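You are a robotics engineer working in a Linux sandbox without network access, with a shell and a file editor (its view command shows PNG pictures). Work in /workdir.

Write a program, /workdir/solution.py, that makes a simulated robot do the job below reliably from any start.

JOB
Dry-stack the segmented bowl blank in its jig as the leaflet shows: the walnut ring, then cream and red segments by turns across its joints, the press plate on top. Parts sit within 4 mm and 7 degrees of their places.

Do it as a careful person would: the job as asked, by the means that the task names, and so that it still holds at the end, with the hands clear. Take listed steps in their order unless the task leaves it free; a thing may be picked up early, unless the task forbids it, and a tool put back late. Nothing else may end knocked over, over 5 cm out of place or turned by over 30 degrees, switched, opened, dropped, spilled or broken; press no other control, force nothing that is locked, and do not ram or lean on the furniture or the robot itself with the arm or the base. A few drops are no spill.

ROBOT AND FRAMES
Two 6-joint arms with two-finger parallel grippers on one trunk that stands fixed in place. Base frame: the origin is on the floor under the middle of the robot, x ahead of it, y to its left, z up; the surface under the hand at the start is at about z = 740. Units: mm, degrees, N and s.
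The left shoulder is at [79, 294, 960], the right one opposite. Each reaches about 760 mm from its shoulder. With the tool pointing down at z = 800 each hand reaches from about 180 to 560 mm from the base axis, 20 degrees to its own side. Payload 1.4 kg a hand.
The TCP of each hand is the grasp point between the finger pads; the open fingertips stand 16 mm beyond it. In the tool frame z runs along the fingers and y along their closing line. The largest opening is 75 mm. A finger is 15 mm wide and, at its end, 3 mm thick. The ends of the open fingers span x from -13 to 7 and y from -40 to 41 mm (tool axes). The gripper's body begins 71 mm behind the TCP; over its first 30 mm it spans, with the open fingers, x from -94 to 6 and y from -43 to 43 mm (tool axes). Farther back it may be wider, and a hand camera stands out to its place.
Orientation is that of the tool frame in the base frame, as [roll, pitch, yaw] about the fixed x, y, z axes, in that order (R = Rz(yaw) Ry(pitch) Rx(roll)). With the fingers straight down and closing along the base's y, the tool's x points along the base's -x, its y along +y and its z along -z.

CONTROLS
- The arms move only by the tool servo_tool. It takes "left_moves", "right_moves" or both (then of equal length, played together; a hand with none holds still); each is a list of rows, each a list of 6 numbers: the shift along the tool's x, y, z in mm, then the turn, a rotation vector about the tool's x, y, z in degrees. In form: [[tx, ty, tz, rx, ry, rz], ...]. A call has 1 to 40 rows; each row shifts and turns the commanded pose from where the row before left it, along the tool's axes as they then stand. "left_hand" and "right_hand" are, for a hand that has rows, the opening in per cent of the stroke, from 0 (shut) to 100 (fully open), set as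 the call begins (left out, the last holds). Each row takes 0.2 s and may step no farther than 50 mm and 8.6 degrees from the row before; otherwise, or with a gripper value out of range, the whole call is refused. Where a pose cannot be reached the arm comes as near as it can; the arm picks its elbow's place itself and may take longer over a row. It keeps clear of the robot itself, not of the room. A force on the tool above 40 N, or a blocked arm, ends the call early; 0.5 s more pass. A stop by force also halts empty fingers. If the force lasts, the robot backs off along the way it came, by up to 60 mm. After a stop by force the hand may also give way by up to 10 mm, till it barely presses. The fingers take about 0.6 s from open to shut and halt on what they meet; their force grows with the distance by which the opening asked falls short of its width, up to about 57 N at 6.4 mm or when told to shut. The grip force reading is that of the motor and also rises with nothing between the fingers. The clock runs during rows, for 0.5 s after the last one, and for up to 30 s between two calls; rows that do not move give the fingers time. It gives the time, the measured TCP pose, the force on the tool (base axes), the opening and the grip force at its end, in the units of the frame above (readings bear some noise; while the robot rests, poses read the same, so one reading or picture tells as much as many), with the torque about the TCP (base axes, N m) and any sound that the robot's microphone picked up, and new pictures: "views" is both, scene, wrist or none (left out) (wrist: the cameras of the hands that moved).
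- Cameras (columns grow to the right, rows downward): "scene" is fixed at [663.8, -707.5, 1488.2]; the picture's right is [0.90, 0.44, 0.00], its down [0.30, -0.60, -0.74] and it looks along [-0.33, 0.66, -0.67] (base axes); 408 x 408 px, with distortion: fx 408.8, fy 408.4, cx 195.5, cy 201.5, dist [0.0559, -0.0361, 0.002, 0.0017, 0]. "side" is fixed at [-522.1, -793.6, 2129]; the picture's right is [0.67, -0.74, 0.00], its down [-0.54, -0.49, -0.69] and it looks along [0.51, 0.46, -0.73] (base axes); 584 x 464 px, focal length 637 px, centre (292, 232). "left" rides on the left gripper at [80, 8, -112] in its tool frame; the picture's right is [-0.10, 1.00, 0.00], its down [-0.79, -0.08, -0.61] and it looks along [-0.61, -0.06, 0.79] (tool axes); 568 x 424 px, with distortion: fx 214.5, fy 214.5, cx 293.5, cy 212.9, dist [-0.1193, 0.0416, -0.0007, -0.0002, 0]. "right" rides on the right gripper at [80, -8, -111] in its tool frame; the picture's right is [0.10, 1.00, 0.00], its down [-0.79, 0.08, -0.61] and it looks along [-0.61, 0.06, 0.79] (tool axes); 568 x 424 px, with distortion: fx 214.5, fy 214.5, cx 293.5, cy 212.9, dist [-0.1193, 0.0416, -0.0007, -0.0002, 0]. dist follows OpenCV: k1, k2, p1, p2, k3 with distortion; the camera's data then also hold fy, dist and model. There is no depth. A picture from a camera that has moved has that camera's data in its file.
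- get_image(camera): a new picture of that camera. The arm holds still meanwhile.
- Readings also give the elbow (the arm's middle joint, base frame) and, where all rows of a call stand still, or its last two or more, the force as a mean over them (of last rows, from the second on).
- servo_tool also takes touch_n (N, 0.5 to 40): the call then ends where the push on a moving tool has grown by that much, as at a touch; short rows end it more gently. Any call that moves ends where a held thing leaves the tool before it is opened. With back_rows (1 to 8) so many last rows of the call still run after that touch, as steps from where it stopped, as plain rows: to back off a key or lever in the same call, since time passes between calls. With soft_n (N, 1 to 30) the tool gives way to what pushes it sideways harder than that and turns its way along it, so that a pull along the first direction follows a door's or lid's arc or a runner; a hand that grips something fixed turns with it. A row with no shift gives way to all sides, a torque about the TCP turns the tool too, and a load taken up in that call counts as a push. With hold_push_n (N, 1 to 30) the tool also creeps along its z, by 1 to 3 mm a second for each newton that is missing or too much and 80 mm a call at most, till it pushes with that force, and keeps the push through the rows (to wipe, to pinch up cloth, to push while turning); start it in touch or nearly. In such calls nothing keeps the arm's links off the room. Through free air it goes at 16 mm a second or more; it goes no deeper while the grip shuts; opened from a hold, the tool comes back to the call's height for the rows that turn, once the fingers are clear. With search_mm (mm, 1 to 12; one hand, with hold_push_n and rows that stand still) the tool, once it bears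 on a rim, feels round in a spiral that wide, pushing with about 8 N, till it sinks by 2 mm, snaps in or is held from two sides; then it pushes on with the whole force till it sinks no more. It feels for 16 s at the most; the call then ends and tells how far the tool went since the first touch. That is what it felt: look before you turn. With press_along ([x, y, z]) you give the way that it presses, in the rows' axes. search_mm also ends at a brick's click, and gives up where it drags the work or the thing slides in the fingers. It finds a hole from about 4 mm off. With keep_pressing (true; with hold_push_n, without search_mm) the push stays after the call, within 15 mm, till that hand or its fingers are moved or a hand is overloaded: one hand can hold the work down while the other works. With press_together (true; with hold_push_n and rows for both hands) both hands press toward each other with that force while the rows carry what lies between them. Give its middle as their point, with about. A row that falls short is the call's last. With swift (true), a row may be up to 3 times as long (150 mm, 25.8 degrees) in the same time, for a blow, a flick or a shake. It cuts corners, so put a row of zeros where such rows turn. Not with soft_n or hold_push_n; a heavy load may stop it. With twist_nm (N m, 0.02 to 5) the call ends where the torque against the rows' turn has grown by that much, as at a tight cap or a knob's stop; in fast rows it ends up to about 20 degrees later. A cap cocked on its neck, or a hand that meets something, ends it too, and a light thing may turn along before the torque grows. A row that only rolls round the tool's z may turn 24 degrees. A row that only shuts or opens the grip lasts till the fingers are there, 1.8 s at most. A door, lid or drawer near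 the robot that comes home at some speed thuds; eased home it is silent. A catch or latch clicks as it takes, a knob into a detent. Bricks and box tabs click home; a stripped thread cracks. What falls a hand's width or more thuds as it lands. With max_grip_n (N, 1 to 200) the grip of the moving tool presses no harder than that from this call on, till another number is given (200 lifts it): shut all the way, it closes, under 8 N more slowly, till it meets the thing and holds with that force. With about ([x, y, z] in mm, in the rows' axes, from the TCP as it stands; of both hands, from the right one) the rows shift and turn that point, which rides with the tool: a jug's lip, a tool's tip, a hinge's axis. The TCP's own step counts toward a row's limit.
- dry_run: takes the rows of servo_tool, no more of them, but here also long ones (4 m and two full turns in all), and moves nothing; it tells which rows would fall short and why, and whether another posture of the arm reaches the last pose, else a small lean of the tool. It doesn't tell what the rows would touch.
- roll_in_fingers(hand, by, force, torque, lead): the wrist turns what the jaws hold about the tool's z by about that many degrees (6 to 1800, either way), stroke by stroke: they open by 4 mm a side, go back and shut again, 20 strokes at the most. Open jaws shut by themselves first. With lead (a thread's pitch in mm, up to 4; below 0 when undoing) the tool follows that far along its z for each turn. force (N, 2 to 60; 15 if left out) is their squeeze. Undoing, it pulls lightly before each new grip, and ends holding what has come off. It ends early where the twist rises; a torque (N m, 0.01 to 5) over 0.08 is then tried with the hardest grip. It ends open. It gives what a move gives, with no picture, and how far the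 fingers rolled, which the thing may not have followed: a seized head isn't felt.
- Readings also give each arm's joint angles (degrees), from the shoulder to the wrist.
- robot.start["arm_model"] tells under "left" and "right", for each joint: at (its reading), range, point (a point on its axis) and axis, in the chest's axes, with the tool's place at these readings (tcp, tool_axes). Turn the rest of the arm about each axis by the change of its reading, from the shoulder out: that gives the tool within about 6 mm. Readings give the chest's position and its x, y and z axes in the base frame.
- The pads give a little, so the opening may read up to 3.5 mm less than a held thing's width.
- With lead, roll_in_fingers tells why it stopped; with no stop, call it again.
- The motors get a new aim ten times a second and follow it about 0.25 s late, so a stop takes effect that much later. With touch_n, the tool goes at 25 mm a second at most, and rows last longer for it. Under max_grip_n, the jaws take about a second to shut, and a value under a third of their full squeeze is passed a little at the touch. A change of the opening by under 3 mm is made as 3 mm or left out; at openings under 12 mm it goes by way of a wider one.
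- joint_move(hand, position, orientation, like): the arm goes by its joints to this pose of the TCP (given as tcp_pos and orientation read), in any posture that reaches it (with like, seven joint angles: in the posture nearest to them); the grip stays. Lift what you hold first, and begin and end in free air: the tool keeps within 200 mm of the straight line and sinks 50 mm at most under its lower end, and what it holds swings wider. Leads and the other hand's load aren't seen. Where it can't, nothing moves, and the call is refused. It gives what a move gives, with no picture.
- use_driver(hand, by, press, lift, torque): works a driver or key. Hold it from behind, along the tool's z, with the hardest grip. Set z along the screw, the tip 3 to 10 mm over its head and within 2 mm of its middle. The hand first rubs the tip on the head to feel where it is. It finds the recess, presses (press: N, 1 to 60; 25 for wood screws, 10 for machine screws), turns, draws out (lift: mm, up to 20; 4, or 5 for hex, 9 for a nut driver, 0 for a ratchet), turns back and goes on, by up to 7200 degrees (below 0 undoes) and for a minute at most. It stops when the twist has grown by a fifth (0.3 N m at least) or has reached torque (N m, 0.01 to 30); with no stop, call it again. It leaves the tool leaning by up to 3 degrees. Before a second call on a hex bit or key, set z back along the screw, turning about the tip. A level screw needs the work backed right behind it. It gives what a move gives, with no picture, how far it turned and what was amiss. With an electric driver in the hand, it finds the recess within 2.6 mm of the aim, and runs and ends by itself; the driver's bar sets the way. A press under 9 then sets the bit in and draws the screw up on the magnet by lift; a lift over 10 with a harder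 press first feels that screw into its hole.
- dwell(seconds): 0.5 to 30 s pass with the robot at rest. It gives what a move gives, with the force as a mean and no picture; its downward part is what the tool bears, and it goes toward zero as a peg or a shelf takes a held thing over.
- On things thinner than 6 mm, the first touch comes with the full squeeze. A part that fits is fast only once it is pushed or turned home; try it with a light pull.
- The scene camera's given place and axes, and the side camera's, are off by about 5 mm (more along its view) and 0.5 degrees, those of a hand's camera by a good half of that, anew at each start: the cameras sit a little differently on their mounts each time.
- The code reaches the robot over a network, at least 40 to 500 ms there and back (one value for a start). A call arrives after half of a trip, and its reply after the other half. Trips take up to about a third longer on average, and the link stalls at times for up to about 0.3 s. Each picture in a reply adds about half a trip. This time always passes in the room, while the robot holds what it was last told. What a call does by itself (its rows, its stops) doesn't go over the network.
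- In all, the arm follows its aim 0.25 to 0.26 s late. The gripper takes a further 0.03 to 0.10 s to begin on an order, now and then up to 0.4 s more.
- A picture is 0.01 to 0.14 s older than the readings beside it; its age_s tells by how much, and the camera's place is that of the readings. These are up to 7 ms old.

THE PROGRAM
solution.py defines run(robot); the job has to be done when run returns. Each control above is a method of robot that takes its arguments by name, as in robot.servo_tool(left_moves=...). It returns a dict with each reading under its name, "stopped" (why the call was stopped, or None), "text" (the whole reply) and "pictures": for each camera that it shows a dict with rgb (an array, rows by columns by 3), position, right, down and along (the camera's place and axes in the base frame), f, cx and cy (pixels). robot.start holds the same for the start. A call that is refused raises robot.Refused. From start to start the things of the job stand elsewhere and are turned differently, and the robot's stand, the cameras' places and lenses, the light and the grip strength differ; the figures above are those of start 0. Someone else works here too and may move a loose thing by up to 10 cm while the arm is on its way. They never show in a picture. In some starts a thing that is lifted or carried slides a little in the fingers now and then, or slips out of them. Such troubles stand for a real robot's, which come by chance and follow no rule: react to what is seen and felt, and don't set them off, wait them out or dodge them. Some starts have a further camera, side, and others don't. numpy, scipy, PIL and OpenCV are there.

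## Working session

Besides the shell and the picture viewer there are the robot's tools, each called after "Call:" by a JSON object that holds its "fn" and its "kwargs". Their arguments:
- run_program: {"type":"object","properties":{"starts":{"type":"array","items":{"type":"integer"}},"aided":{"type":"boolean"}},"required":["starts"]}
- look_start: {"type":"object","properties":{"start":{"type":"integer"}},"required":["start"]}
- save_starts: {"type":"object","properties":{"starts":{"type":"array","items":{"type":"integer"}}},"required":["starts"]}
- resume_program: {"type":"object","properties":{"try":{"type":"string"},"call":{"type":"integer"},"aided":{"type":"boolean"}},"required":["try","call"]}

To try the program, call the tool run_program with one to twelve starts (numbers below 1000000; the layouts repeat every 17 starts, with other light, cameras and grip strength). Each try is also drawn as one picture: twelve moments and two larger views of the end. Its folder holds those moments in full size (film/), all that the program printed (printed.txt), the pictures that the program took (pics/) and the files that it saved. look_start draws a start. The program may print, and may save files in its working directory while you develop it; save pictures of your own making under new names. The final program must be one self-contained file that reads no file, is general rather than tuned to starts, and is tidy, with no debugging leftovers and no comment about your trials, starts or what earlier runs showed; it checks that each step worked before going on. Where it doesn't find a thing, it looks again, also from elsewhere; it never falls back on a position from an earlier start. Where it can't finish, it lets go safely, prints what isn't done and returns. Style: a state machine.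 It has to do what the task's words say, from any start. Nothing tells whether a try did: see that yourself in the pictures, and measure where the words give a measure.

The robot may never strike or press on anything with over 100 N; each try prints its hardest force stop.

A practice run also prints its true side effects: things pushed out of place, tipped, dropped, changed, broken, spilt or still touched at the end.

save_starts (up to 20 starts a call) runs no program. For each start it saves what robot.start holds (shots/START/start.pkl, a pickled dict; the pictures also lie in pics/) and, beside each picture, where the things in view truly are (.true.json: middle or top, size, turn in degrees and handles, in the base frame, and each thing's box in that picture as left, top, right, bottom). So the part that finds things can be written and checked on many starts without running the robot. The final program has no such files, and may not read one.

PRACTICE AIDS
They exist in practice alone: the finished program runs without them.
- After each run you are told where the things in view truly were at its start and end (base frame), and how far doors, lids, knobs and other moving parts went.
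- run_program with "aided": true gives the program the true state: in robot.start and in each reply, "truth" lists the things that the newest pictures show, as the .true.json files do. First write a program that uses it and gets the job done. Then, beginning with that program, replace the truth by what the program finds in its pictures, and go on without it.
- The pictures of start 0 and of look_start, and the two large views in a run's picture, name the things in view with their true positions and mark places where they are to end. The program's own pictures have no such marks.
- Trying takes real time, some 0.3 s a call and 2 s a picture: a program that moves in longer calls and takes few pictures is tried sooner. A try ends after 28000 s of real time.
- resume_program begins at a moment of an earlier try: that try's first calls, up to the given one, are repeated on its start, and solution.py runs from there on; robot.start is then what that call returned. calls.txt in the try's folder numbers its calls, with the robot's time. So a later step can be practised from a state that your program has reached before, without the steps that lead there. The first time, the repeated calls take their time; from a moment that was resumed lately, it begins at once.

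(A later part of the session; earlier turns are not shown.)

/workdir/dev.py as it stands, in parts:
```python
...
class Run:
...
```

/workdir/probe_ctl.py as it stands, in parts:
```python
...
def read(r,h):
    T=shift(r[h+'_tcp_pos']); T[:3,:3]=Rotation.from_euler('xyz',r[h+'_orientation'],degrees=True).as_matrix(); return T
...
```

```bash
cd /workdir && cat src/40_arm.py; cat dev.py
```

```text
# -------------------------------------------------------------------- arms

class Mishap(Exception):
    """A step did not go as planned."""


SAFE_HEIGHT = JIG_HEIGHT + PIN_HEIGHT + 11
STRAIGHT_ELBOW = 13.7
LOWEST_JOINTS = np.array([-145.0, -85, 20, -87, 4, -117])
HIGHEST_JOINTS = np.array([170.0, 115, 172, 87, 176, 117])
BODY_MARGIN = 4.0
HAND_CORNERS = hand_corners(45)
NOTHING = np.zeros((0, 3))
SHOULDER = np.eye(6)[1]  # among the joints
RISE = np.eye(6)[2]  # among the steps of a pose


class Arm:
    """One arm, steered joint by joint against its friction. Its poses are calibrated ones."""

    SAG = np.array([0, 0.16, 0.2, 0, 0, 0])
    FRICTION = np.array([0.38, 0.35, 0.75, 0.7, 0.75, 0.64])
    BREAKAWAY = np.array([0.6, 0.8, 0.8, 0.7, 0.95, 0.8])
    SHOULDER_DRAG = np.array([0, 0.0024, 0, 0, 0, 0])  # added to both for each mm of reach
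    NUDGE_GAIN = np.array([0.3, 0.43, 0.4, 0.39, 0.4, 0.34])
    NUDGE_SCATTER = np.array([0.16, 0.2, 0.25, 0.1, 0.07, 0.07])

    def __init__(self, robot, name):
        self.robot, self.name = robot, name
        self.side = 1 if name == 'left' else -1
        self.table = NOMINAL_TABLE
        self.take(robot.start)
        self.aim = self.q
        self.stickiness = np.zeros((6, 2))
        picture = robot.start['pictures'][name]
        self.lens = Lens(picture)
        camera = shift(picture['position'])
        camera[:3, :3] = Rotation.from_matrix(np.array([picture[k] for k in ('right', 'down', 'along')]).T).as_matrix()
        self.calibration = Calibration(self.side, inverse(forward(self.side, self.q)) @ camera)

    def take(self, reply):
        pose = shift(reply[self.name + '_tcp_pos'])
        pose[:3, :3] = Rotation.from_euler('xyz', reply[self.name + '_orientation'], degrees=True).as_matrix()
        self.q = backward(self.side, pose)
        self.opening, self.squeeze = reply[self.name + '_gripper_width'], reply[self.name + '_finger_force']

    @property
    def pose(self):
        return self.calibration.tool(self.q)

    @property
    def drag(self):
        return self.SHOULDER_DRAG * np.hypot(*(self.pose[:3, 3] - arm_base(self.side))[:2])

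    def look(self):
        picture = self.robot.get_image(camera=self.name)['pictures'][self.name]
        return View(picture['rgb'], self.lens, self.pose, self.calibration.mount, self.opening, self.table)

    def anchor(self):
        """Sets the commanded pose to where the arm is, so that it is known again."""
        self.aim = self.q
        pose = forward(self.side, self.q)
        try:
            self.take(self.robot.joint_move(
                hand=self.name, position=pose[:3, 3].tolist(), like=np.insert(self.q, 2, 0).tolist(),
                orientation=Rotation.from_matrix(pose[:3, :3]).as_euler('xyz', degrees=True).tolist()))
        except self.robot.Refused:
            pass

    def send(self, rows, **options):
        try:
            reply = self.robot.servo_tool(**{self.name + '_moves': rows}, **options)
        except self.robot.Refused as refusal:
            self.anchor()
            raise Mishap(f'the {self.name} arm refused a move: {refusal}') from refusal
        self.take(reply)
        if reply['stopped'] or 'out of reach' in reply['text']:
            self.anchor()
            raise Mishap(f"the {self.name} arm was stopped: {reply['stopped'] or 'out of reach'}")

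    def allowed(self, q):
        """The joint angles, kept within their ends and so that the hand stays off the robot."""
        pose = forward(self.side, q)
        lacking = BODY_MARGIN - body_distance(carry(pose, hand_corners(self.opening))).min()
        return np.clip(backward(self.side, shift(lacking * X) @ pose) if lacking > 0 else q,
                       LOWEST_JOINTS, HIGHEST_JOINTS)

    def play(self, path):
        """Commands these joint angles one after the other."""
        rows = []
        for goal in map(self.allowed, path - self.SAG):
            step = step_between(forward(self.side, self.aim), forward(self.side, goal))
            count = int(max(np.linalg.norm(step[:3]) / 42, np.linalg.norm(step[3:]) / 8)) + 1
            for q in np.linspace(self.aim, goal, count + 1)[1:]:
                row = inverse(forward(self.side, self.aim)) @ forward(self.side, q)
                rows.append(step_between(np.eye(4), row).tolist())
                self.aim = q
        for first in range(0, len(rows), 40):
            self.send(rows[first:first + 40])
        if np.abs(self.q - self.aim).max() > 10:
            self.anchor()
            raise Mishap(f'the {self.name} arm did not get where it was sent')

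    def follow(self, poses):
        """Goes through the poses, each joint's aim leading it by as much as friction holds it back."""
        path = np.vstack([self.q, self.calibration.joints(np.array(poses))])
        lead = (self.FRICTION + self.drag) * np.clip(np.diff(path, axis=0) * len(poses) / 0.3, -1, 1)
        ahead = path[1:] + lead
        self.play(np.vstack([ahead, ahead[-1], ahead[-1], path[-1]]))

    def glide(self, goal, pace=12.0):
        """Goes straight to the goal, by `pace` mm a row."""
        step = step_between(self.pose, goal)
        count = int(max(np.linalg.norm(step[:3]) / pace, np.linalg.norm(step[3:]) / 4)) + 1
        self.follow([moved(self.pose, step * k / count) for k in range(1, count + 1)])

    def relax(self):
        """Stops pressing."""
        self.play(self.q[None])

    def settle(self, goal, level, height=2.0, rise=RISE):
        """Nudges the joints till the hand is within these tolerances, or at last twice them; returns what is left.

        A miss along `rise`, a step of the pose that goes up by 1 mm, counts as height alone.
        """
        shear = np.eye(6) - np.outer(rise - RISE, RISE)
        weights = 1 / np.array([level, level, height, 1.0, 1.0, 1.5])
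        for slack in (1, 1, 1, 1.2, 1.4, 1.6, 1.8, 2, 2):
            miss = shear @ step_between(self.pose, goal)
            if max(np.hypot(*miss[:2]) / level, abs(miss[2]) / height, np.linalg.norm(miss[3:]) / 2) < slack:
                break
            self.nudge(self.best_nudge(shear @ self.calibration.jacobian(self.q) * weights[:, None], miss * weights))
        return shear @ step_between(self.pose, goal)

    def set_down(self, goal, height, level):
        """Comes down from this height by the shoulder alone, since a hand that presses with several joints skids."""
        swing = self.calibration.jacobian(self.calibration.joints(goal)) @ SHOULDER
        rise = swing / swing[2]
        if self.pose[2, 3] > goal[2, 3] + height + 3:
            self.glide(shift(height * Z) @ goal, 4)
        miss = self.settle(moved(goal, height * rise), level, 0.55 * height, rise)
        stroke = max(2 * height + 1 - miss[2], 0) / -swing[2] * np.array([1, 2, 3, 3, 3]) / 3
        self.play(self.q + (stroke[:, None] + self.FRICTION + self.drag) * SHOULDER)

    def haul(self, way, lift):
        """Shifts the hand against a load, sending it on in short stages by what it lags. Returns the way gained."""
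        start, aim = self.pose[:3, 3], shift(lift * Z) @ self.pose
        self.glide(aim, 3)
        for _ in range(int(np.linalg.norm(way) / 12) + 6):
            lag = start + way - self.pose[:3, 3]
            ahead = lag @ unit(way)
            if ahead < 3:
                break
            lag -= max(ahead - 15, 0) * unit(way)
            self.follow([shift(lag * share) @ aim for share in np.linspace(0, 1, 8)[1:]])
            aim = shift(lag) @ aim
        gained = self.pose[:3, 3] - start
        self.glide(self.pose)
        return gained * (X + Y)

    def best_nudge(self, jacobian, miss):
        """The joint change that is expected to leave the least miss; each joint that moves adds scatter."""
        choices = []
        for used in list(itertools.product((0, 1), repeat=6))[1:]:
            columns = jacobian * used
            change = np.linalg.solve(columns.T @ columns + 0.5 * np.eye(6), columns.T @ miss)
            change /= max(1, np.abs(change).max() / 1.2)
            scatter = np.sum(columns ** 2 * (self.NUDGE_SCATTER ** 2 + (0.15 * change) ** 2))
            choices.append((np.sum((columns @ change - miss) ** 2) + scatter, change))
        return min(choices, key=lambda choice: choice[0])[1]

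    def nudge(self, change):
        """A short pull beyond friction moves a joint by less than a steady one can."""
        start, sign = self.q, np.sign(change)
        way = (np.arange(6), (change > 0).astype(int))
        pull = sign * (self.BREAKAWAY + self.drag + self.stickiness[way]) + change / self.NUDGE_GAIN
        self.play(np.array([start + pull, start + change]))
        gained = self.q - start
        lacking = np.where(np.abs(gained) < 0.06, 0.15 * sign ** 2, 0.3 * sign * (change - gained) / self.NUDGE_GAIN)
        self.stickiness[way] = np.clip(self.stickiness[way] + lacking.clip(-0.2, 0.2), -0.4, 0.6)

    def lifted(self, pose, load=NOTHING):
        """The pose raised till hand and load clear everything on the table, clear of the robot and in reach."""
        lowest = carry(pose, np.vstack([HAND_CORNERS, load]))[:, 2].min()
        pose = shift(max(self.table + SAFE_HEIGHT - lowest, 0) * Z) @ pose
        for _ in range(20):
            q = self.calibration.joints(pose)
            if self.body_room(q, self.opening) < 6:
                pose = shift(3 * X) @ pose
            elif q[2] < 28:
                pose = shift(-3 * direction(-self.side * q[0])) @ pose
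            else:
                break
        return pose

    def travel(self, goal, load=NOTHING):
        """Goes to the goal, or to above it, at a safe height."""
        goal = self.lifted(goal, load)
        if np.linalg.norm(step_between(self.pose, goal) / [8, 8, 8, 3, 3, 3]) < 1.5:
            return
        if self.lifted(self.pose, load)[2, 3] > self.pose[2, 3] + 6:
            self.glide(self.lifted(self.pose, load))
        end = self.calibration.joints(goal)
        ends = np.array([self.pose[:3, 3], goal[:3, 3]]) - arm_base(self.side)
        nearest = min(240, *np.hypot(ends[:, 0], ends[:, 1]))
        count = int(max(np.linalg.norm(ends[1] - ends[0]) / 22, np.abs(end - self.q).max() / 5.5)) + 2
        poses = []
        for share in np.sin(np.linspace(0, np.pi / 2, count + 1)[1:]) ** 2:
            pose = self.calibration.tool(self.q + share * (end - self.q))
            place = ends[0] + share * (ends[1] - ends[0])
            place[:2] *= max(1, nearest / np.hypot(*place[:2]))
            pose[:3, 3] = arm_base(self.side) + place
            poses.append(self.lifted(pose, load))
        self.follow(poses)

    def spread_fingers(self, width, rows=3):
        self.send([[0.0] * 6] * rows, **{self.name + '_hand': min(100.0, 100 * width / STROKE)}, max_grip_n=40)

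    def body_room(self, q, opening):
        """How much nearer to the robot the hand may come at these joint angles, both as read and truly."""
        poses = np.array([forward(self.side, q), self.calibration.tool(q)])
        return body_distance(carry(poses, hand_corners(opening))).min((0, -1)) - BODY_MARGIN

    def strain(self, poses, opening, leeway=0):
        """How near these poses take the arm to its joints' ends and to the robot; infinite where too near.

        The straighter the elbow, the more the hand's height scatters.
        """
        q = self.calibration.joints(poses)
        room = np.c_[np.minimum(q - LOWEST_JOINTS, HIGHEST_JOINTS - q) - 4, np.full(len(q), 99.0)] + leeway
        close = (room.min(1) > 0) & (poses[:, 0, 3] < 380)
        room[close, 6] = self.body_room(q[close], opening) + leeway
        strain = ramp(room, np.array([8] * 6 + [12]), 0) ** 2 @ ([1] * 6 + [8])
        return np.where(room.min(1) > 0, strain + (38 / (q[:, 2] - STRAIGHT_ELBOW)) ** 3, np.inf)

    def vantage(self, point, height, roll=0.0, lean=0.0):
        """A pose at that height over the point, or as near to it as the arm reaches."""
        offset = point - arm_base(self.side)
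        yaw, reach = heading(offset), np.hypot(*offset[:2])
        level = arm_base(self.side) * [1, 1, 0] + (self.table + height) * Z
        radii = sorted(np.arange(200, 600, 10), key=lambda radius: abs(radius - reach))
        poses = np.array([hand_pose(level + radius * direction(yaw), yaw, lean, roll) for radius in radii])
        return poses[(self.strain(poses, STROKE, leeway=-4) < 8).argmax()]

    def look_down_on(self, point, roll):
        """A view from straight above the point, with the hand and its shadow to one side."""
        aside = 60 * direction(heading(point - arm_base(self.side)) + roll)
        self.travel(self.vantage(point + aside, 135, roll))
        return self.look()

    def park(self):
        self.travel(hand_pose(arm_base(self.side) + 250 * direction(25 * self.side) + 20 * Z, 25 * self.side))
import glob, pickle, sys, time
exec(''.join(open(f).read() for f in sorted(glob.glob('/workdir/src/*.py'))))
from sheet import sheet
np.set_printoptions(precision=2,suppress=True,linewidth=200)
def rpose(r,h):
    T=shift(r[h+'_tcp_pos']); T[:3,:3]=Rotation.from_euler('xyz',r[h+'_orientation'],degrees=True).as_matrix(); return T
def cpose(p):
    T=shift(p['position']); T[:3,:3]=Rotation.from_matrix(np.array([p['right'],p['down'],p['along']]).T).as_matrix(); return T
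def overlay(view,items,scale=2,crop=None,gamma=1):
    im=(np.exp(view.image)-12).clip(0,255)[...,::-1]; im=(255*(im/255)**gamma).astype(np.uint8)
    o=np.zeros(2)
    if crop is not None:
        c,r=crop; o=np.clip(np.array(c).round().astype(int)-r,0,[im.shape[1]-2*r,im.shape[0]-2*r]); im=im[o[1]:o[1]+2*r,o[0]:o[0]+2*r]
    im=cv2.resize(im,None,fx=scale,fy=scale,interpolation=cv2.INTER_CUBIC)
    for it in items:
        shape,pose=it[:2]; col=it[2] if len(it)>2 else (0,255,0)
        O=Outline(view,shape,pose,it[3] if len(it)>3 else ())
        for u,t in zip(O.pixels,O.along):
            a,b=[tuple((((u+s*t-o+.5)*scale-.5)*16).astype(int)) for s in(-1.2,1.2)]
            cv2.line(im,a,b,col,1,cv2.LINE_AA,4)
    return im
def load_run(run,use=None,verbose=False):
    """calibrated views of a probe log"""
    L=[l for l in pickle.load(open(f'runs/{run}/log.pkl','rb')) if l[4]['pictures']]; lens={}; cal={}; S=[]; D=[]; n={'left':0,'right':0}
    for l in L:
        h=l[0]; r=l[4]; p=r['pictures'][h]; T=rpose(r,h); side=1 if h=='left' else -1
        if h not in lens:
            lens[h]=Lens(p); ms=[inverse(rpose(m[4],h))@cpose(m[4]['pictures'][h]) for m in L if m[0]==h]
            cal[h]=Calibration(side,moved(ms[0],np.mean([step_between(ms[0],m) for m in ms],0)))
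        q=backward(side,T); D.append((h,q,r)); n[h]+=1
        v=View(p['rgb'],lens[h],cal[h].tool(q),cal[h].mount,r[h+'_gripper_width'],740)
        J=[t for t in r['truth'] if t['name']=='ring jig']
        if not J or (use and n[h]>use): continue
        f=locate(v,SHAPES['jig'],shift([*J[0]['centre'][:2],765.5])@turn(J[0]['yaw']*Z),spread(15,15,8,3,3,5))
        if f.count>90 and f.support>.85: S.append(Sighting(cal[h],q,v,f)); S[-1].truth=J[0]
    t0=time.time(); table=calibrate([cal['left'],cal['right']],S)
    if verbose:
        print(run,len(S),'table',round(table,1),'t',round(time.time()-t0,1))
        for h in cal:
            E=np.array([step_between(shift([*s.truth['centre'][:2],table+JIG_HEIGHT])@turn(s.truth['yaw']*Z),s.pose) for s in S if s.calibration is cal[h]])
            print('  ',h[0],cal[h].values,'\n       err mean',E.mean(0),'sd',E.std(0))
    return D,cal,lens,table
def views_of(D,cal,lens,table):
    for h,q,r in D: yield h,r,View(r['pictures'][h]['rgb'],lens[h],cal[h].tool(q),cal[h].mount,r[h+'_gripper_width'],table)
KIND={'walnut segment':'walnut','maple segment':'cream','padauk segment':'red','ring jig':'jig'}
def load_cal(run,name='cal.pkl'):
    L=[l for l in pickle.load(open(f'runs/{run}/log.pkl','rb')) if l[4]['pictures']]
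    C,table=pickle.load(open(f'runs/{run}/{name}','rb')); cal={};lens={};D=[]
    for l in L:
        h=l[0]; r=l[4]; side=1 if h=='left' else -1
        if h not in lens: lens[h]=Lens(r['pictures'][h]); cal[h]=Calibration(side,C[h][1]); cal[h].adopt(C[h][0])
        D.append((h,backward(side,rpose(r,h)),r))
    return D,cal,lens,table
class Run:
    def __init__(s,name):
        d=pickle.load(open(f'runs/{name}/log.pkl','rb')); s.log=d['log']; s.start=d['start']; s.cal={}
        s.lens={h:Lens(d['start']['pictures'][h]) for h in('left','right')}
        for h,(v,m) in d['cal'].items(): s.cal[h]=Calibration(1 if h=='left' else -1,m); s.cal[h].adopt(v)
        s.views=[e for e in s.log if e['type']=='view']
    def view(s,e):
        if isinstance(e,int): e=min(s.views,key=lambda v:abs(v['n']-e))
        return View(cv2.imdecode(e['jpg'],1),s.lens[e['arm']],e['tool'],e['mount'],e['opening'],e['table'])
    def entry(s,n): return min(s.views,key=lambda v:abs(v['n']-n))
    def after(s,e,kind):
        return next((x['after'] for x in s.log if x['type']==kind and x['n']==e['n']),None)
def tpose(t):
    if t['name']=='ring jig': return shift([*t['centre'][:2],765.5])@turn(t['yaw']*Z)
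    return shift(t['centre'])@turn((t['yaw']+180)*Z)
def tnear(e,kind,pos):
    c=[t for t in e['truth'] or [] if KIND.get(t['name'])==kind]
    return min(c,key=lambda t:np.linalg.norm(t['centre']-pos)) if c else None
def site_of(b,arms=None):
    S=Site(arms); S.jig=Thing('jig',b['jig']); S.parts=[Thing(k,p) for k,p in b['parts']]; return S
class FakeRobot:
    def __init__(s,start): s.start=start
def arms_of(R):
    A=[Arm(FakeRobot(R.start),h) for h in('left','right')]
    for a in A: a.calibration=R.cal[a.name]; a.table=R.views[-1]['table']
    return A
def site_at(R,n):
    """the belief as of call n, with the ground from the first survey"""
    e=[x for x in R.log if x['type']=='state' and x['n']<=n][-1]; S=site_of(e['after'],arms_of(R))
    if not hasattr(R,'ground'): R.ground=Ground([R.view(v) for v in R.views if v['state']=='survey'][:10],R.views[-1]['table'])
    S.ground=R.ground; return S
```

```bash
cd /workdir && for r in 032_start3 032_start5 032_start6 032_start8 032_start9 032_start12 032_start15 032_start114; do echo "== $r"; grep -v '^ *$' runs/$r/printed.txt | awk '/DROPPED/{f=1} f' | sed 's/  */ /g' | cut -c1-150 | head -24; done; ls runs/032_start5
```

```text
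== 032_start3
 [735] DROPPED plate at [393. 376.6 828.3] jig [342.7 136.6 766.6] gap 245
carry: test drop
[736 1506s 109c] recover 
[743 1524s 113c] verify plate worst [1.6 0.3 0.3 0.6]
[768 1586s 115c] survey [('walnut', 8), ('cream', 4), ('red', 4), ('plate', 1)] merit 0.76
[768 1586s 115c] plan plate [394.5 376.3 749.8] tilt 0 left cost 0.1 lean 0 -> jig [ 0. 0. 36.]
 [781] DROPPED plate at [372.1 255.5 828.8] jig [341.9 136.5 766.6] gap 123
carry: test drop
[782 1623s 116c] recover 
 [791] gauged walnut [-0.7 46.7 9.1] by -5.5
 [795] look_for cream [329.5 221.1 777.7] True
[795 1664s 125c] verify walnut worst [ 31.9 14.8 94.3 142.9]
[820 1724s 127c] survey [('walnut', 8), ('cream', 4), ('red', 4), ('plate', 1)] merit 0.76
[820 1724s 135c] plan cream [329.2 221.1 778.8] tilt 73 left cost 0.6 lean 90 -> spot [328. -47. 771.8]
[837 1770s 135c] set_aside 
[841 1777s 143c] plan walnut [351.4 175.7 775.1] tilt 0 left cost 2.5 lean 10 -> spot [247. 49. 749.8]
[854 1814s 143c] set_aside 
[858 1820s 151c] plan red [392.7 200.8 779.4] tilt 38 left cost 7.8 lean 48 -> spot [271. -83. 758.8]
[872 1860s 151c] set_aside 
[876 1866s 151c] plan walnut [248.5 47.5 749.5] tilt 0 left cost 2.5 lean 0 -> jig [ 0. 45.9 9. ]
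[910 1924s 153c] inspect miss [ 0.3 -0.1 3.2 0.4]
[917 1942s 156c] verify cream worst [3.4 1.1 1.2 3.4]
[917 1942s 156c] plan cream [398.2 140.1 793.6] tilt 0 left cost 1.2 lean 10 -> jig [49.4 20.5 27. ]
[954 2006s 158c] inspect miss [ 0.3 -1.2 -0.7 0.8]
== 032_start5
 [741] DROPPED plate at [470.4 278.4 827.1] jig [431.9 122.5 767.2] gap 161
carry: test drop
[742 1447s 104c] recover 
[749 1466s 109c] verify plate worst [1.8 0.5 0.7 1.5]
[774 1523s 111c] survey [('walnut', 8), ('cream', 4), ('red', 4), ('plate', 1)] merit 0.80
[774 1523s 111c] plan plate [469.8 277.1 749.8] tilt 0 left cost 0.2 lean 0 -> jig [ 0. 0. 36.]
 [787] DROPPED plate at [460.2 231.6 829.3] jig [431.4 122.8 767.1] gap 113
carry: test drop
[788 1557s 112c] recover 
 [799] look_for red [452.5 173.5 794.1] True
[799 1589s 117c] verify plate worst [3.2 0.5 0.6 1.5]
verify: the jig is not where it was
[800 1592s 117c] recover 
 [813] look_for red [451.9 173.8 794.3] True
[813 1626s 123c] verify plate worst [3.2 0.5 0.6 1.6]
verify: the jig is not where it was
[814 1628s 123c] recover 
 [827] look_for red [451.5 173.1 793.7] True
[827 1662s 128c] verify plate worst [3. 0.5 0.6 1.5]
verify: the jig is not where it was
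[828 1665s 128c] recover 
 [841] look_for red [451.5 172.8 793.7] True
[841 1699s 133c] verify plate worst [3. 0.5 0.6 1.7]
verify: the jig is not where it was
== 032_start6
 [686] DROPPED plate at [414.7 340.6 826.7] jig [348. 109.3 765.8] gap 241
carry: test drop
[687 1360s 114c] recover 
[694 1378s 118c] verify plate worst [2.1 0.4 0.5 1.4]
[719 1436s 121c] survey [('walnut', 8), ('cream', 4), ('red', 4), ('plate', 1)] merit 0.85
[719 1436s 122c] plan plate [415.6 338.7 748.9] tilt 0 left cost 0.1 lean 0 -> jig [-0. 0. 36.]
 [733] DROPPED plate at [357.2 140.7 825.9] jig [346.6 110.4 766.1] gap 32
carry: test drop
[734 1477s 122c] recover 
 [748] look_for cream [367.2 154.1 813.2] True
 [755] look_for red [383.3 147. 792.7] False
 [762] look_for red [308.1 145. 792.5] False
[762 1564s 132c] verify plate worst [23.8 20.5 92.6 53.9]
verify: gone from the stack: red, red
[763 1567s 132c] recover 
 [772] look_for cream [363.7 156.2 820.4] True
[772 1590s 138c] verify cream worst [20.6 28.2 94.9 57.9]
[848 1780s 173c] survey [('walnut', 8), ('cream', 4), ('red', 3), ('plate', 1)] merit 0.85
[848 1780s 178c] plan cream [364.4 157.8 820.4] tilt 89 left cost 0.7 lean 90 -> spot [418. -2. 766.6]
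 [860] look_for cream [360.9 156.3 823.1] True
grip: the fingers do not hold the cream part
[865 1851s 182c] recover 
[872 1869s 185c] verify cream worst [2.2 0.4 0.4 1.4]
[948 2099s 281c] survey [('walnut', 8), ('cream', 3), ('red', 4), ('plate', 1)] merit 0.60
== 032_start8
 [764] DROPPED plate at [476.4 317.2 825.7] jig [430.4 122.2 766.5] gap 200
carry: test drop
[765 1634s 105c] recover 
[772 1652s 109c] verify plate worst [1.6 0.3 0.4 1. ]
[797 1713s 112c] survey [('walnut', 8), ('cream', 4), ('red', 4), ('plate', 1)] merit 0.79
[797 1713s 112c] plan plate [479.7 317. 749.9] tilt 0 left cost 0.2 lean 0 -> jig [ 0. 0. 36.]
 [811] DROPPED plate at [461.5 227.3 829.3] jig [429.9 122.3 766.5] gap 110
carry: test drop
[812 1751s 112c] recover 
 [823] gauged walnut [-0.3 46.8 9. ] by -4.0
 [825] look_for cream [408.6 171.5 793.2] True
[825 1789s 118c] verify plate worst [10. 0.3 0.4 8.6]
verify: the jig is not where it was
[826 1792s 118c] recover 
 [839] look_for cream [409. 171.8 793.1] True
[839 1828s 124c] verify plate worst [9.7 0.3 0.4 8.7]
verify: the jig is not where it was
[840 1832s 124c] recover 
 [853] look_for cream [409. 171.3 793.2] True
[853 1868s 130c] verify plate worst [9.7 0.3 0.3 8.6]
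verify: the jig is not where it was
[854 1872s 130c] recover 
 [867] look_for cream [408.6 171.3 793.2] True
[867 1908s 136c] verify plate worst [9.7 0.3 0.3 8.6]
== 032_start9
 [773] DROPPED plate at [363.1 287.6 828.5] jig [316.8 141.2 766.6] gap 154
carry: test drop
[774 1411s 121c] recover 
[781 1427s 125c] verify plate worst [1.8 0.6 0.6 4.5]
[806 1482s 127c] survey [('walnut', 8), ('cream', 4), ('red', 4), ('plate', 1)] merit 0.75
[806 1482s 127c] plan plate [362.8 288.4 744.6] tilt 6 left cost 0.1 lean 0 -> jig [ 0. -0. 36.]
 [820] DROPPED plate at [317.4 145.9 828.2] jig [317.1 142.2 766.9] gap 4
carry: test drop
[821 1521s 128c] recover 
 [830] look_for cream [263.1 141. 792.9] True
 [834] look_for cream [317.6 88.2 793.4] True
 [836] look_for cream [317.6 194.9 792.8] True
 [838] look_for cream [370.8 139.7 793.5] True
 [842] look_for red [355.7 101.8 793.4] True
 [846] look_for red [279.1 179.4 793.4] True
 [848] look_for red [277.9 103. 793.1] True
 [855] look_for red [353.9 178.1 792.4] False
[855 1608s 140c] verify plate worst [2.2 1.1 0.8 4.5]
verify: gone from the stack: red
[856 1610s 140c] recover 
[863 1624s 144c] verify red worst [2.2 0.9 0.8 4.5]
[939 1809s 172c] survey [('walnut', 8), ('cream', 4), ('red', 3), ('plate', 1)] merit 0.75
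[939 1809s 173c] plan plate [316.7 142.3 801.8] tilt 0 left cost 0.2 lean 0 -> spot [292. -74. 749.4]
[955 1858s 174c] set_aside 
== 032_start12
 [701] DROPPED plate at [362.9 257.5 828.7] jig [315.2 97.6 766. ] gap 167
carry: test drop
[702 1273s 101c] recover 
[709 1290s 105c] verify plate worst [1.4 0.3 0.3 1.3]
[734 1345s 108c] survey [('walnut', 8), ('cream', 4), ('red', 4), ('plate', 1)] merit 0.90
[734 1345s 108c] plan plate [361.8 257.4 745.7] tilt 7 left cost 0.1 lean 0 -> jig [ 0. 0. 36.]
 [748] DROPPED plate at [328.1 128.5 828.7] jig [314. 97.6 766.4] gap 34
carry: test drop
[749 1384s 109c] recover 
 [760] gauged walnut [ 0.5 46.3 8.8] by -2.5
 [764] look_for cream [296.5 147.5 793.2] True
[764 1424s 117c] verify plate worst [2.2 0.3 0.3 1.9]
verify: the jig is not where it was
[765 1426s 117c] recover 
 [781] look_for cream [319.9 142.4 787.2] True
[781 1472s 125c] verify plate worst [22.9 6. 1.8 23.8]
verify: the jig is not where it was
[782 1475s 125c] recover 
 [801] look_for cream [355.7 127.6 809.7] True
 [803] look_for red [338.3 144.1 793.6] True
[803 1536s 133c] verify plate worst [22.9 16. 91.4 64.2]
verify: the jig is not where it was
[804 1538s 133c] recover 
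 [822] look_for cream [355.4 129.5 809.2] True
== 032_start15
 [754] DROPPED plate at [366.2 218.4 828.2] jig [333. 98.6 765.5] gap 124
carry: test drop
[755 1401s 122c] recover 
 [768] look_for cream [319.8 150.2 792.8] True
[768 1440s 130c] verify plate worst [19.1 0.9 3.5 27.5]
verify: the jig is not where it was
[769 1442s 130c] recover 
 [782] look_for cream [319.9 150.6 792.6] True
[782 1476s 137c] verify plate worst [18.9 0.2 0.3 27.6]
verify: the jig is not where it was
[783 1478s 137c] recover 
 [794] gauged walnut [ 0. 46. 8.9] by -3.0
 [796] look_for cream [319.7 150.4 792.5] True
[796 1512s 143c] verify plate worst [18.8 0.3 0.3 27.8]
verify: the jig is not where it was
[797 1514s 143c] recover 
 [812] look_for cream [317.8 149.6 791.4] True
[812 1554s 149c] verify plate worst [18.7 0.5 0.5 27.8]
verify: the jig is not where it was
[813 1556s 149c] recover 
 [827] look_for cream [319.5 150.6 792.2] True
[827 1595s 156c] verify plate worst [18.8 0.5 0.5 27.9]
verify: the jig is not where it was
[828 1598s 156c] recover 
== 032_start114
 [691] DROPPED plate at [367. 255.1 828.6] jig [315.9 97.2 766.1] gap 166
carry: test drop
[692 1266s 101c] recover 
[699 1283s 106c] verify plate worst [1.8 0.3 0.3 1. ]
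[724 1337s 109c] survey [('walnut', 8), ('cream', 4), ('red', 4), ('plate', 1)] merit 0.88
[724 1337s 109c] plan plate [365.6 241. 740.3] tilt 0 left cost 0.1 lean 0 -> jig [ 0. 0. 36.]
 [738] DROPPED plate at [356. 206.6 832.5] jig [315. 98.1 766.1] gap 116
carry: test drop
[739 1371s 109c] recover 
 [752] look_for red [266.5 118. 793. ] True
[752 1411s 117c] verify plate worst [11.3 0.6 0.8 6.7]
verify: the jig is not where it was
[753 1413s 117c] recover 
 [766] look_for red [266.7 118. 792.9] True
[766 1447s 124c] verify plate worst [11.4 1. 1.3 7. ]
verify: the jig is not where it was
[767 1450s 124c] recover 
 [780] look_for red [266.4 117.8 792.7] True
[780 1483s 129c] verify plate worst [11.4 1.1 1.2 6.8]
verify: the jig is not where it was
[781 1486s 129c] recover 
 [794] look_for red [266.9 118.3 792.8] True
[794 1520s 136c] verify plate worst [11.5 1.2 1.3 6.9]
verify: the jig is not where it was
calls.txt
film
film.png
log.pkl
pics
printed.txt
solution.py
```

```bash
cd /workdir && cat show6.py sheet.py; python - <<'E'
from dev import *
ims=[]
for r in ['5','6','8','12','15','114']:
    R=Run('032_start'+r)
    vs=[v for v in R.views if v['state']=='verify']
    # first verify after last drop
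    import re
    n=int(re.findall(r'\[(\d+)\] DROPPED',open(f'runs/032_start{r}/printed.txt').read())[-1])
    vv=[v for v in vs if v['n']>n][:3]
    print(r,[v['n'] for v in vv])
    for v in vv: ims.append(cv2.imdecode(v['jpg'],1)[...,::-1])
rows=[np.hstack(ims[i:i+3]) for i in range(0,18,3)]
cv2.imwrite('v/a.png',np.vstack(rows[:3])); cv2.imwrite('v/b.png',np.vstack(rows[3:]))
E
```

```text
from dev import *
rows=[]
for a in sys.argv[1:]:
    name,ns=a.split(':'); R=Run(name); ims=[]
    for n in ns.split(','):
        e=R.entry(int(n)); v=R.view(e); B=R.after(e,'take_aim') or e['before']; S=site_of(B)
        it=[(SHAPES[B['parts'][B['part']][0]],v.tool@B['hold'],(0,255,0))] if B['hold'] is not None else []
        ims.append(overlay(v,it,3,(v.project(v.tool[None,:3,3])[0],90),0.7))
    rows.append(np.hstack(ims))
cv2.imwrite('v/show.png',np.vstack(rows))
import cv2, numpy as np, sys
def sheet(files, out, cols, scale=1.0, labels=None):
    ims=[cv2.imread(f) if isinstance(f,str) else f for f in files]
    ims=[cv2.resize(i,None,fx=scale,fy=scale,interpolation=cv2.INTER_CUBIC if scale>1 else cv2.INTER_AREA) for i in ims]
    h=max(i.shape[0] for i in ims); w=max(i.shape[1] for i in ims)
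    rows=(len(ims)+cols-1)//cols
    S=np.zeros((rows*h,cols*w,3),np.uint8)
    for k,i in enumerate(ims):
        r,c=divmod(k,cols); S[r*h:r*h+i.shape[0],c*w:c*w+i.shape[1]]=i
        if labels: cv2.putText(S,str(labels[k]),(c*w+4,r*h+16),cv2.FONT_HERSHEY_SIMPLEX,0.5,(0,255,255),1)
    cv2.imwrite(out,S)
5 [791, 793, 795]
6 [737, 739, 741]
8 [815, 817, 819]
12 [752, 754, 756]
15 [758, 760, 762]
114 [742, 744, 746]
```

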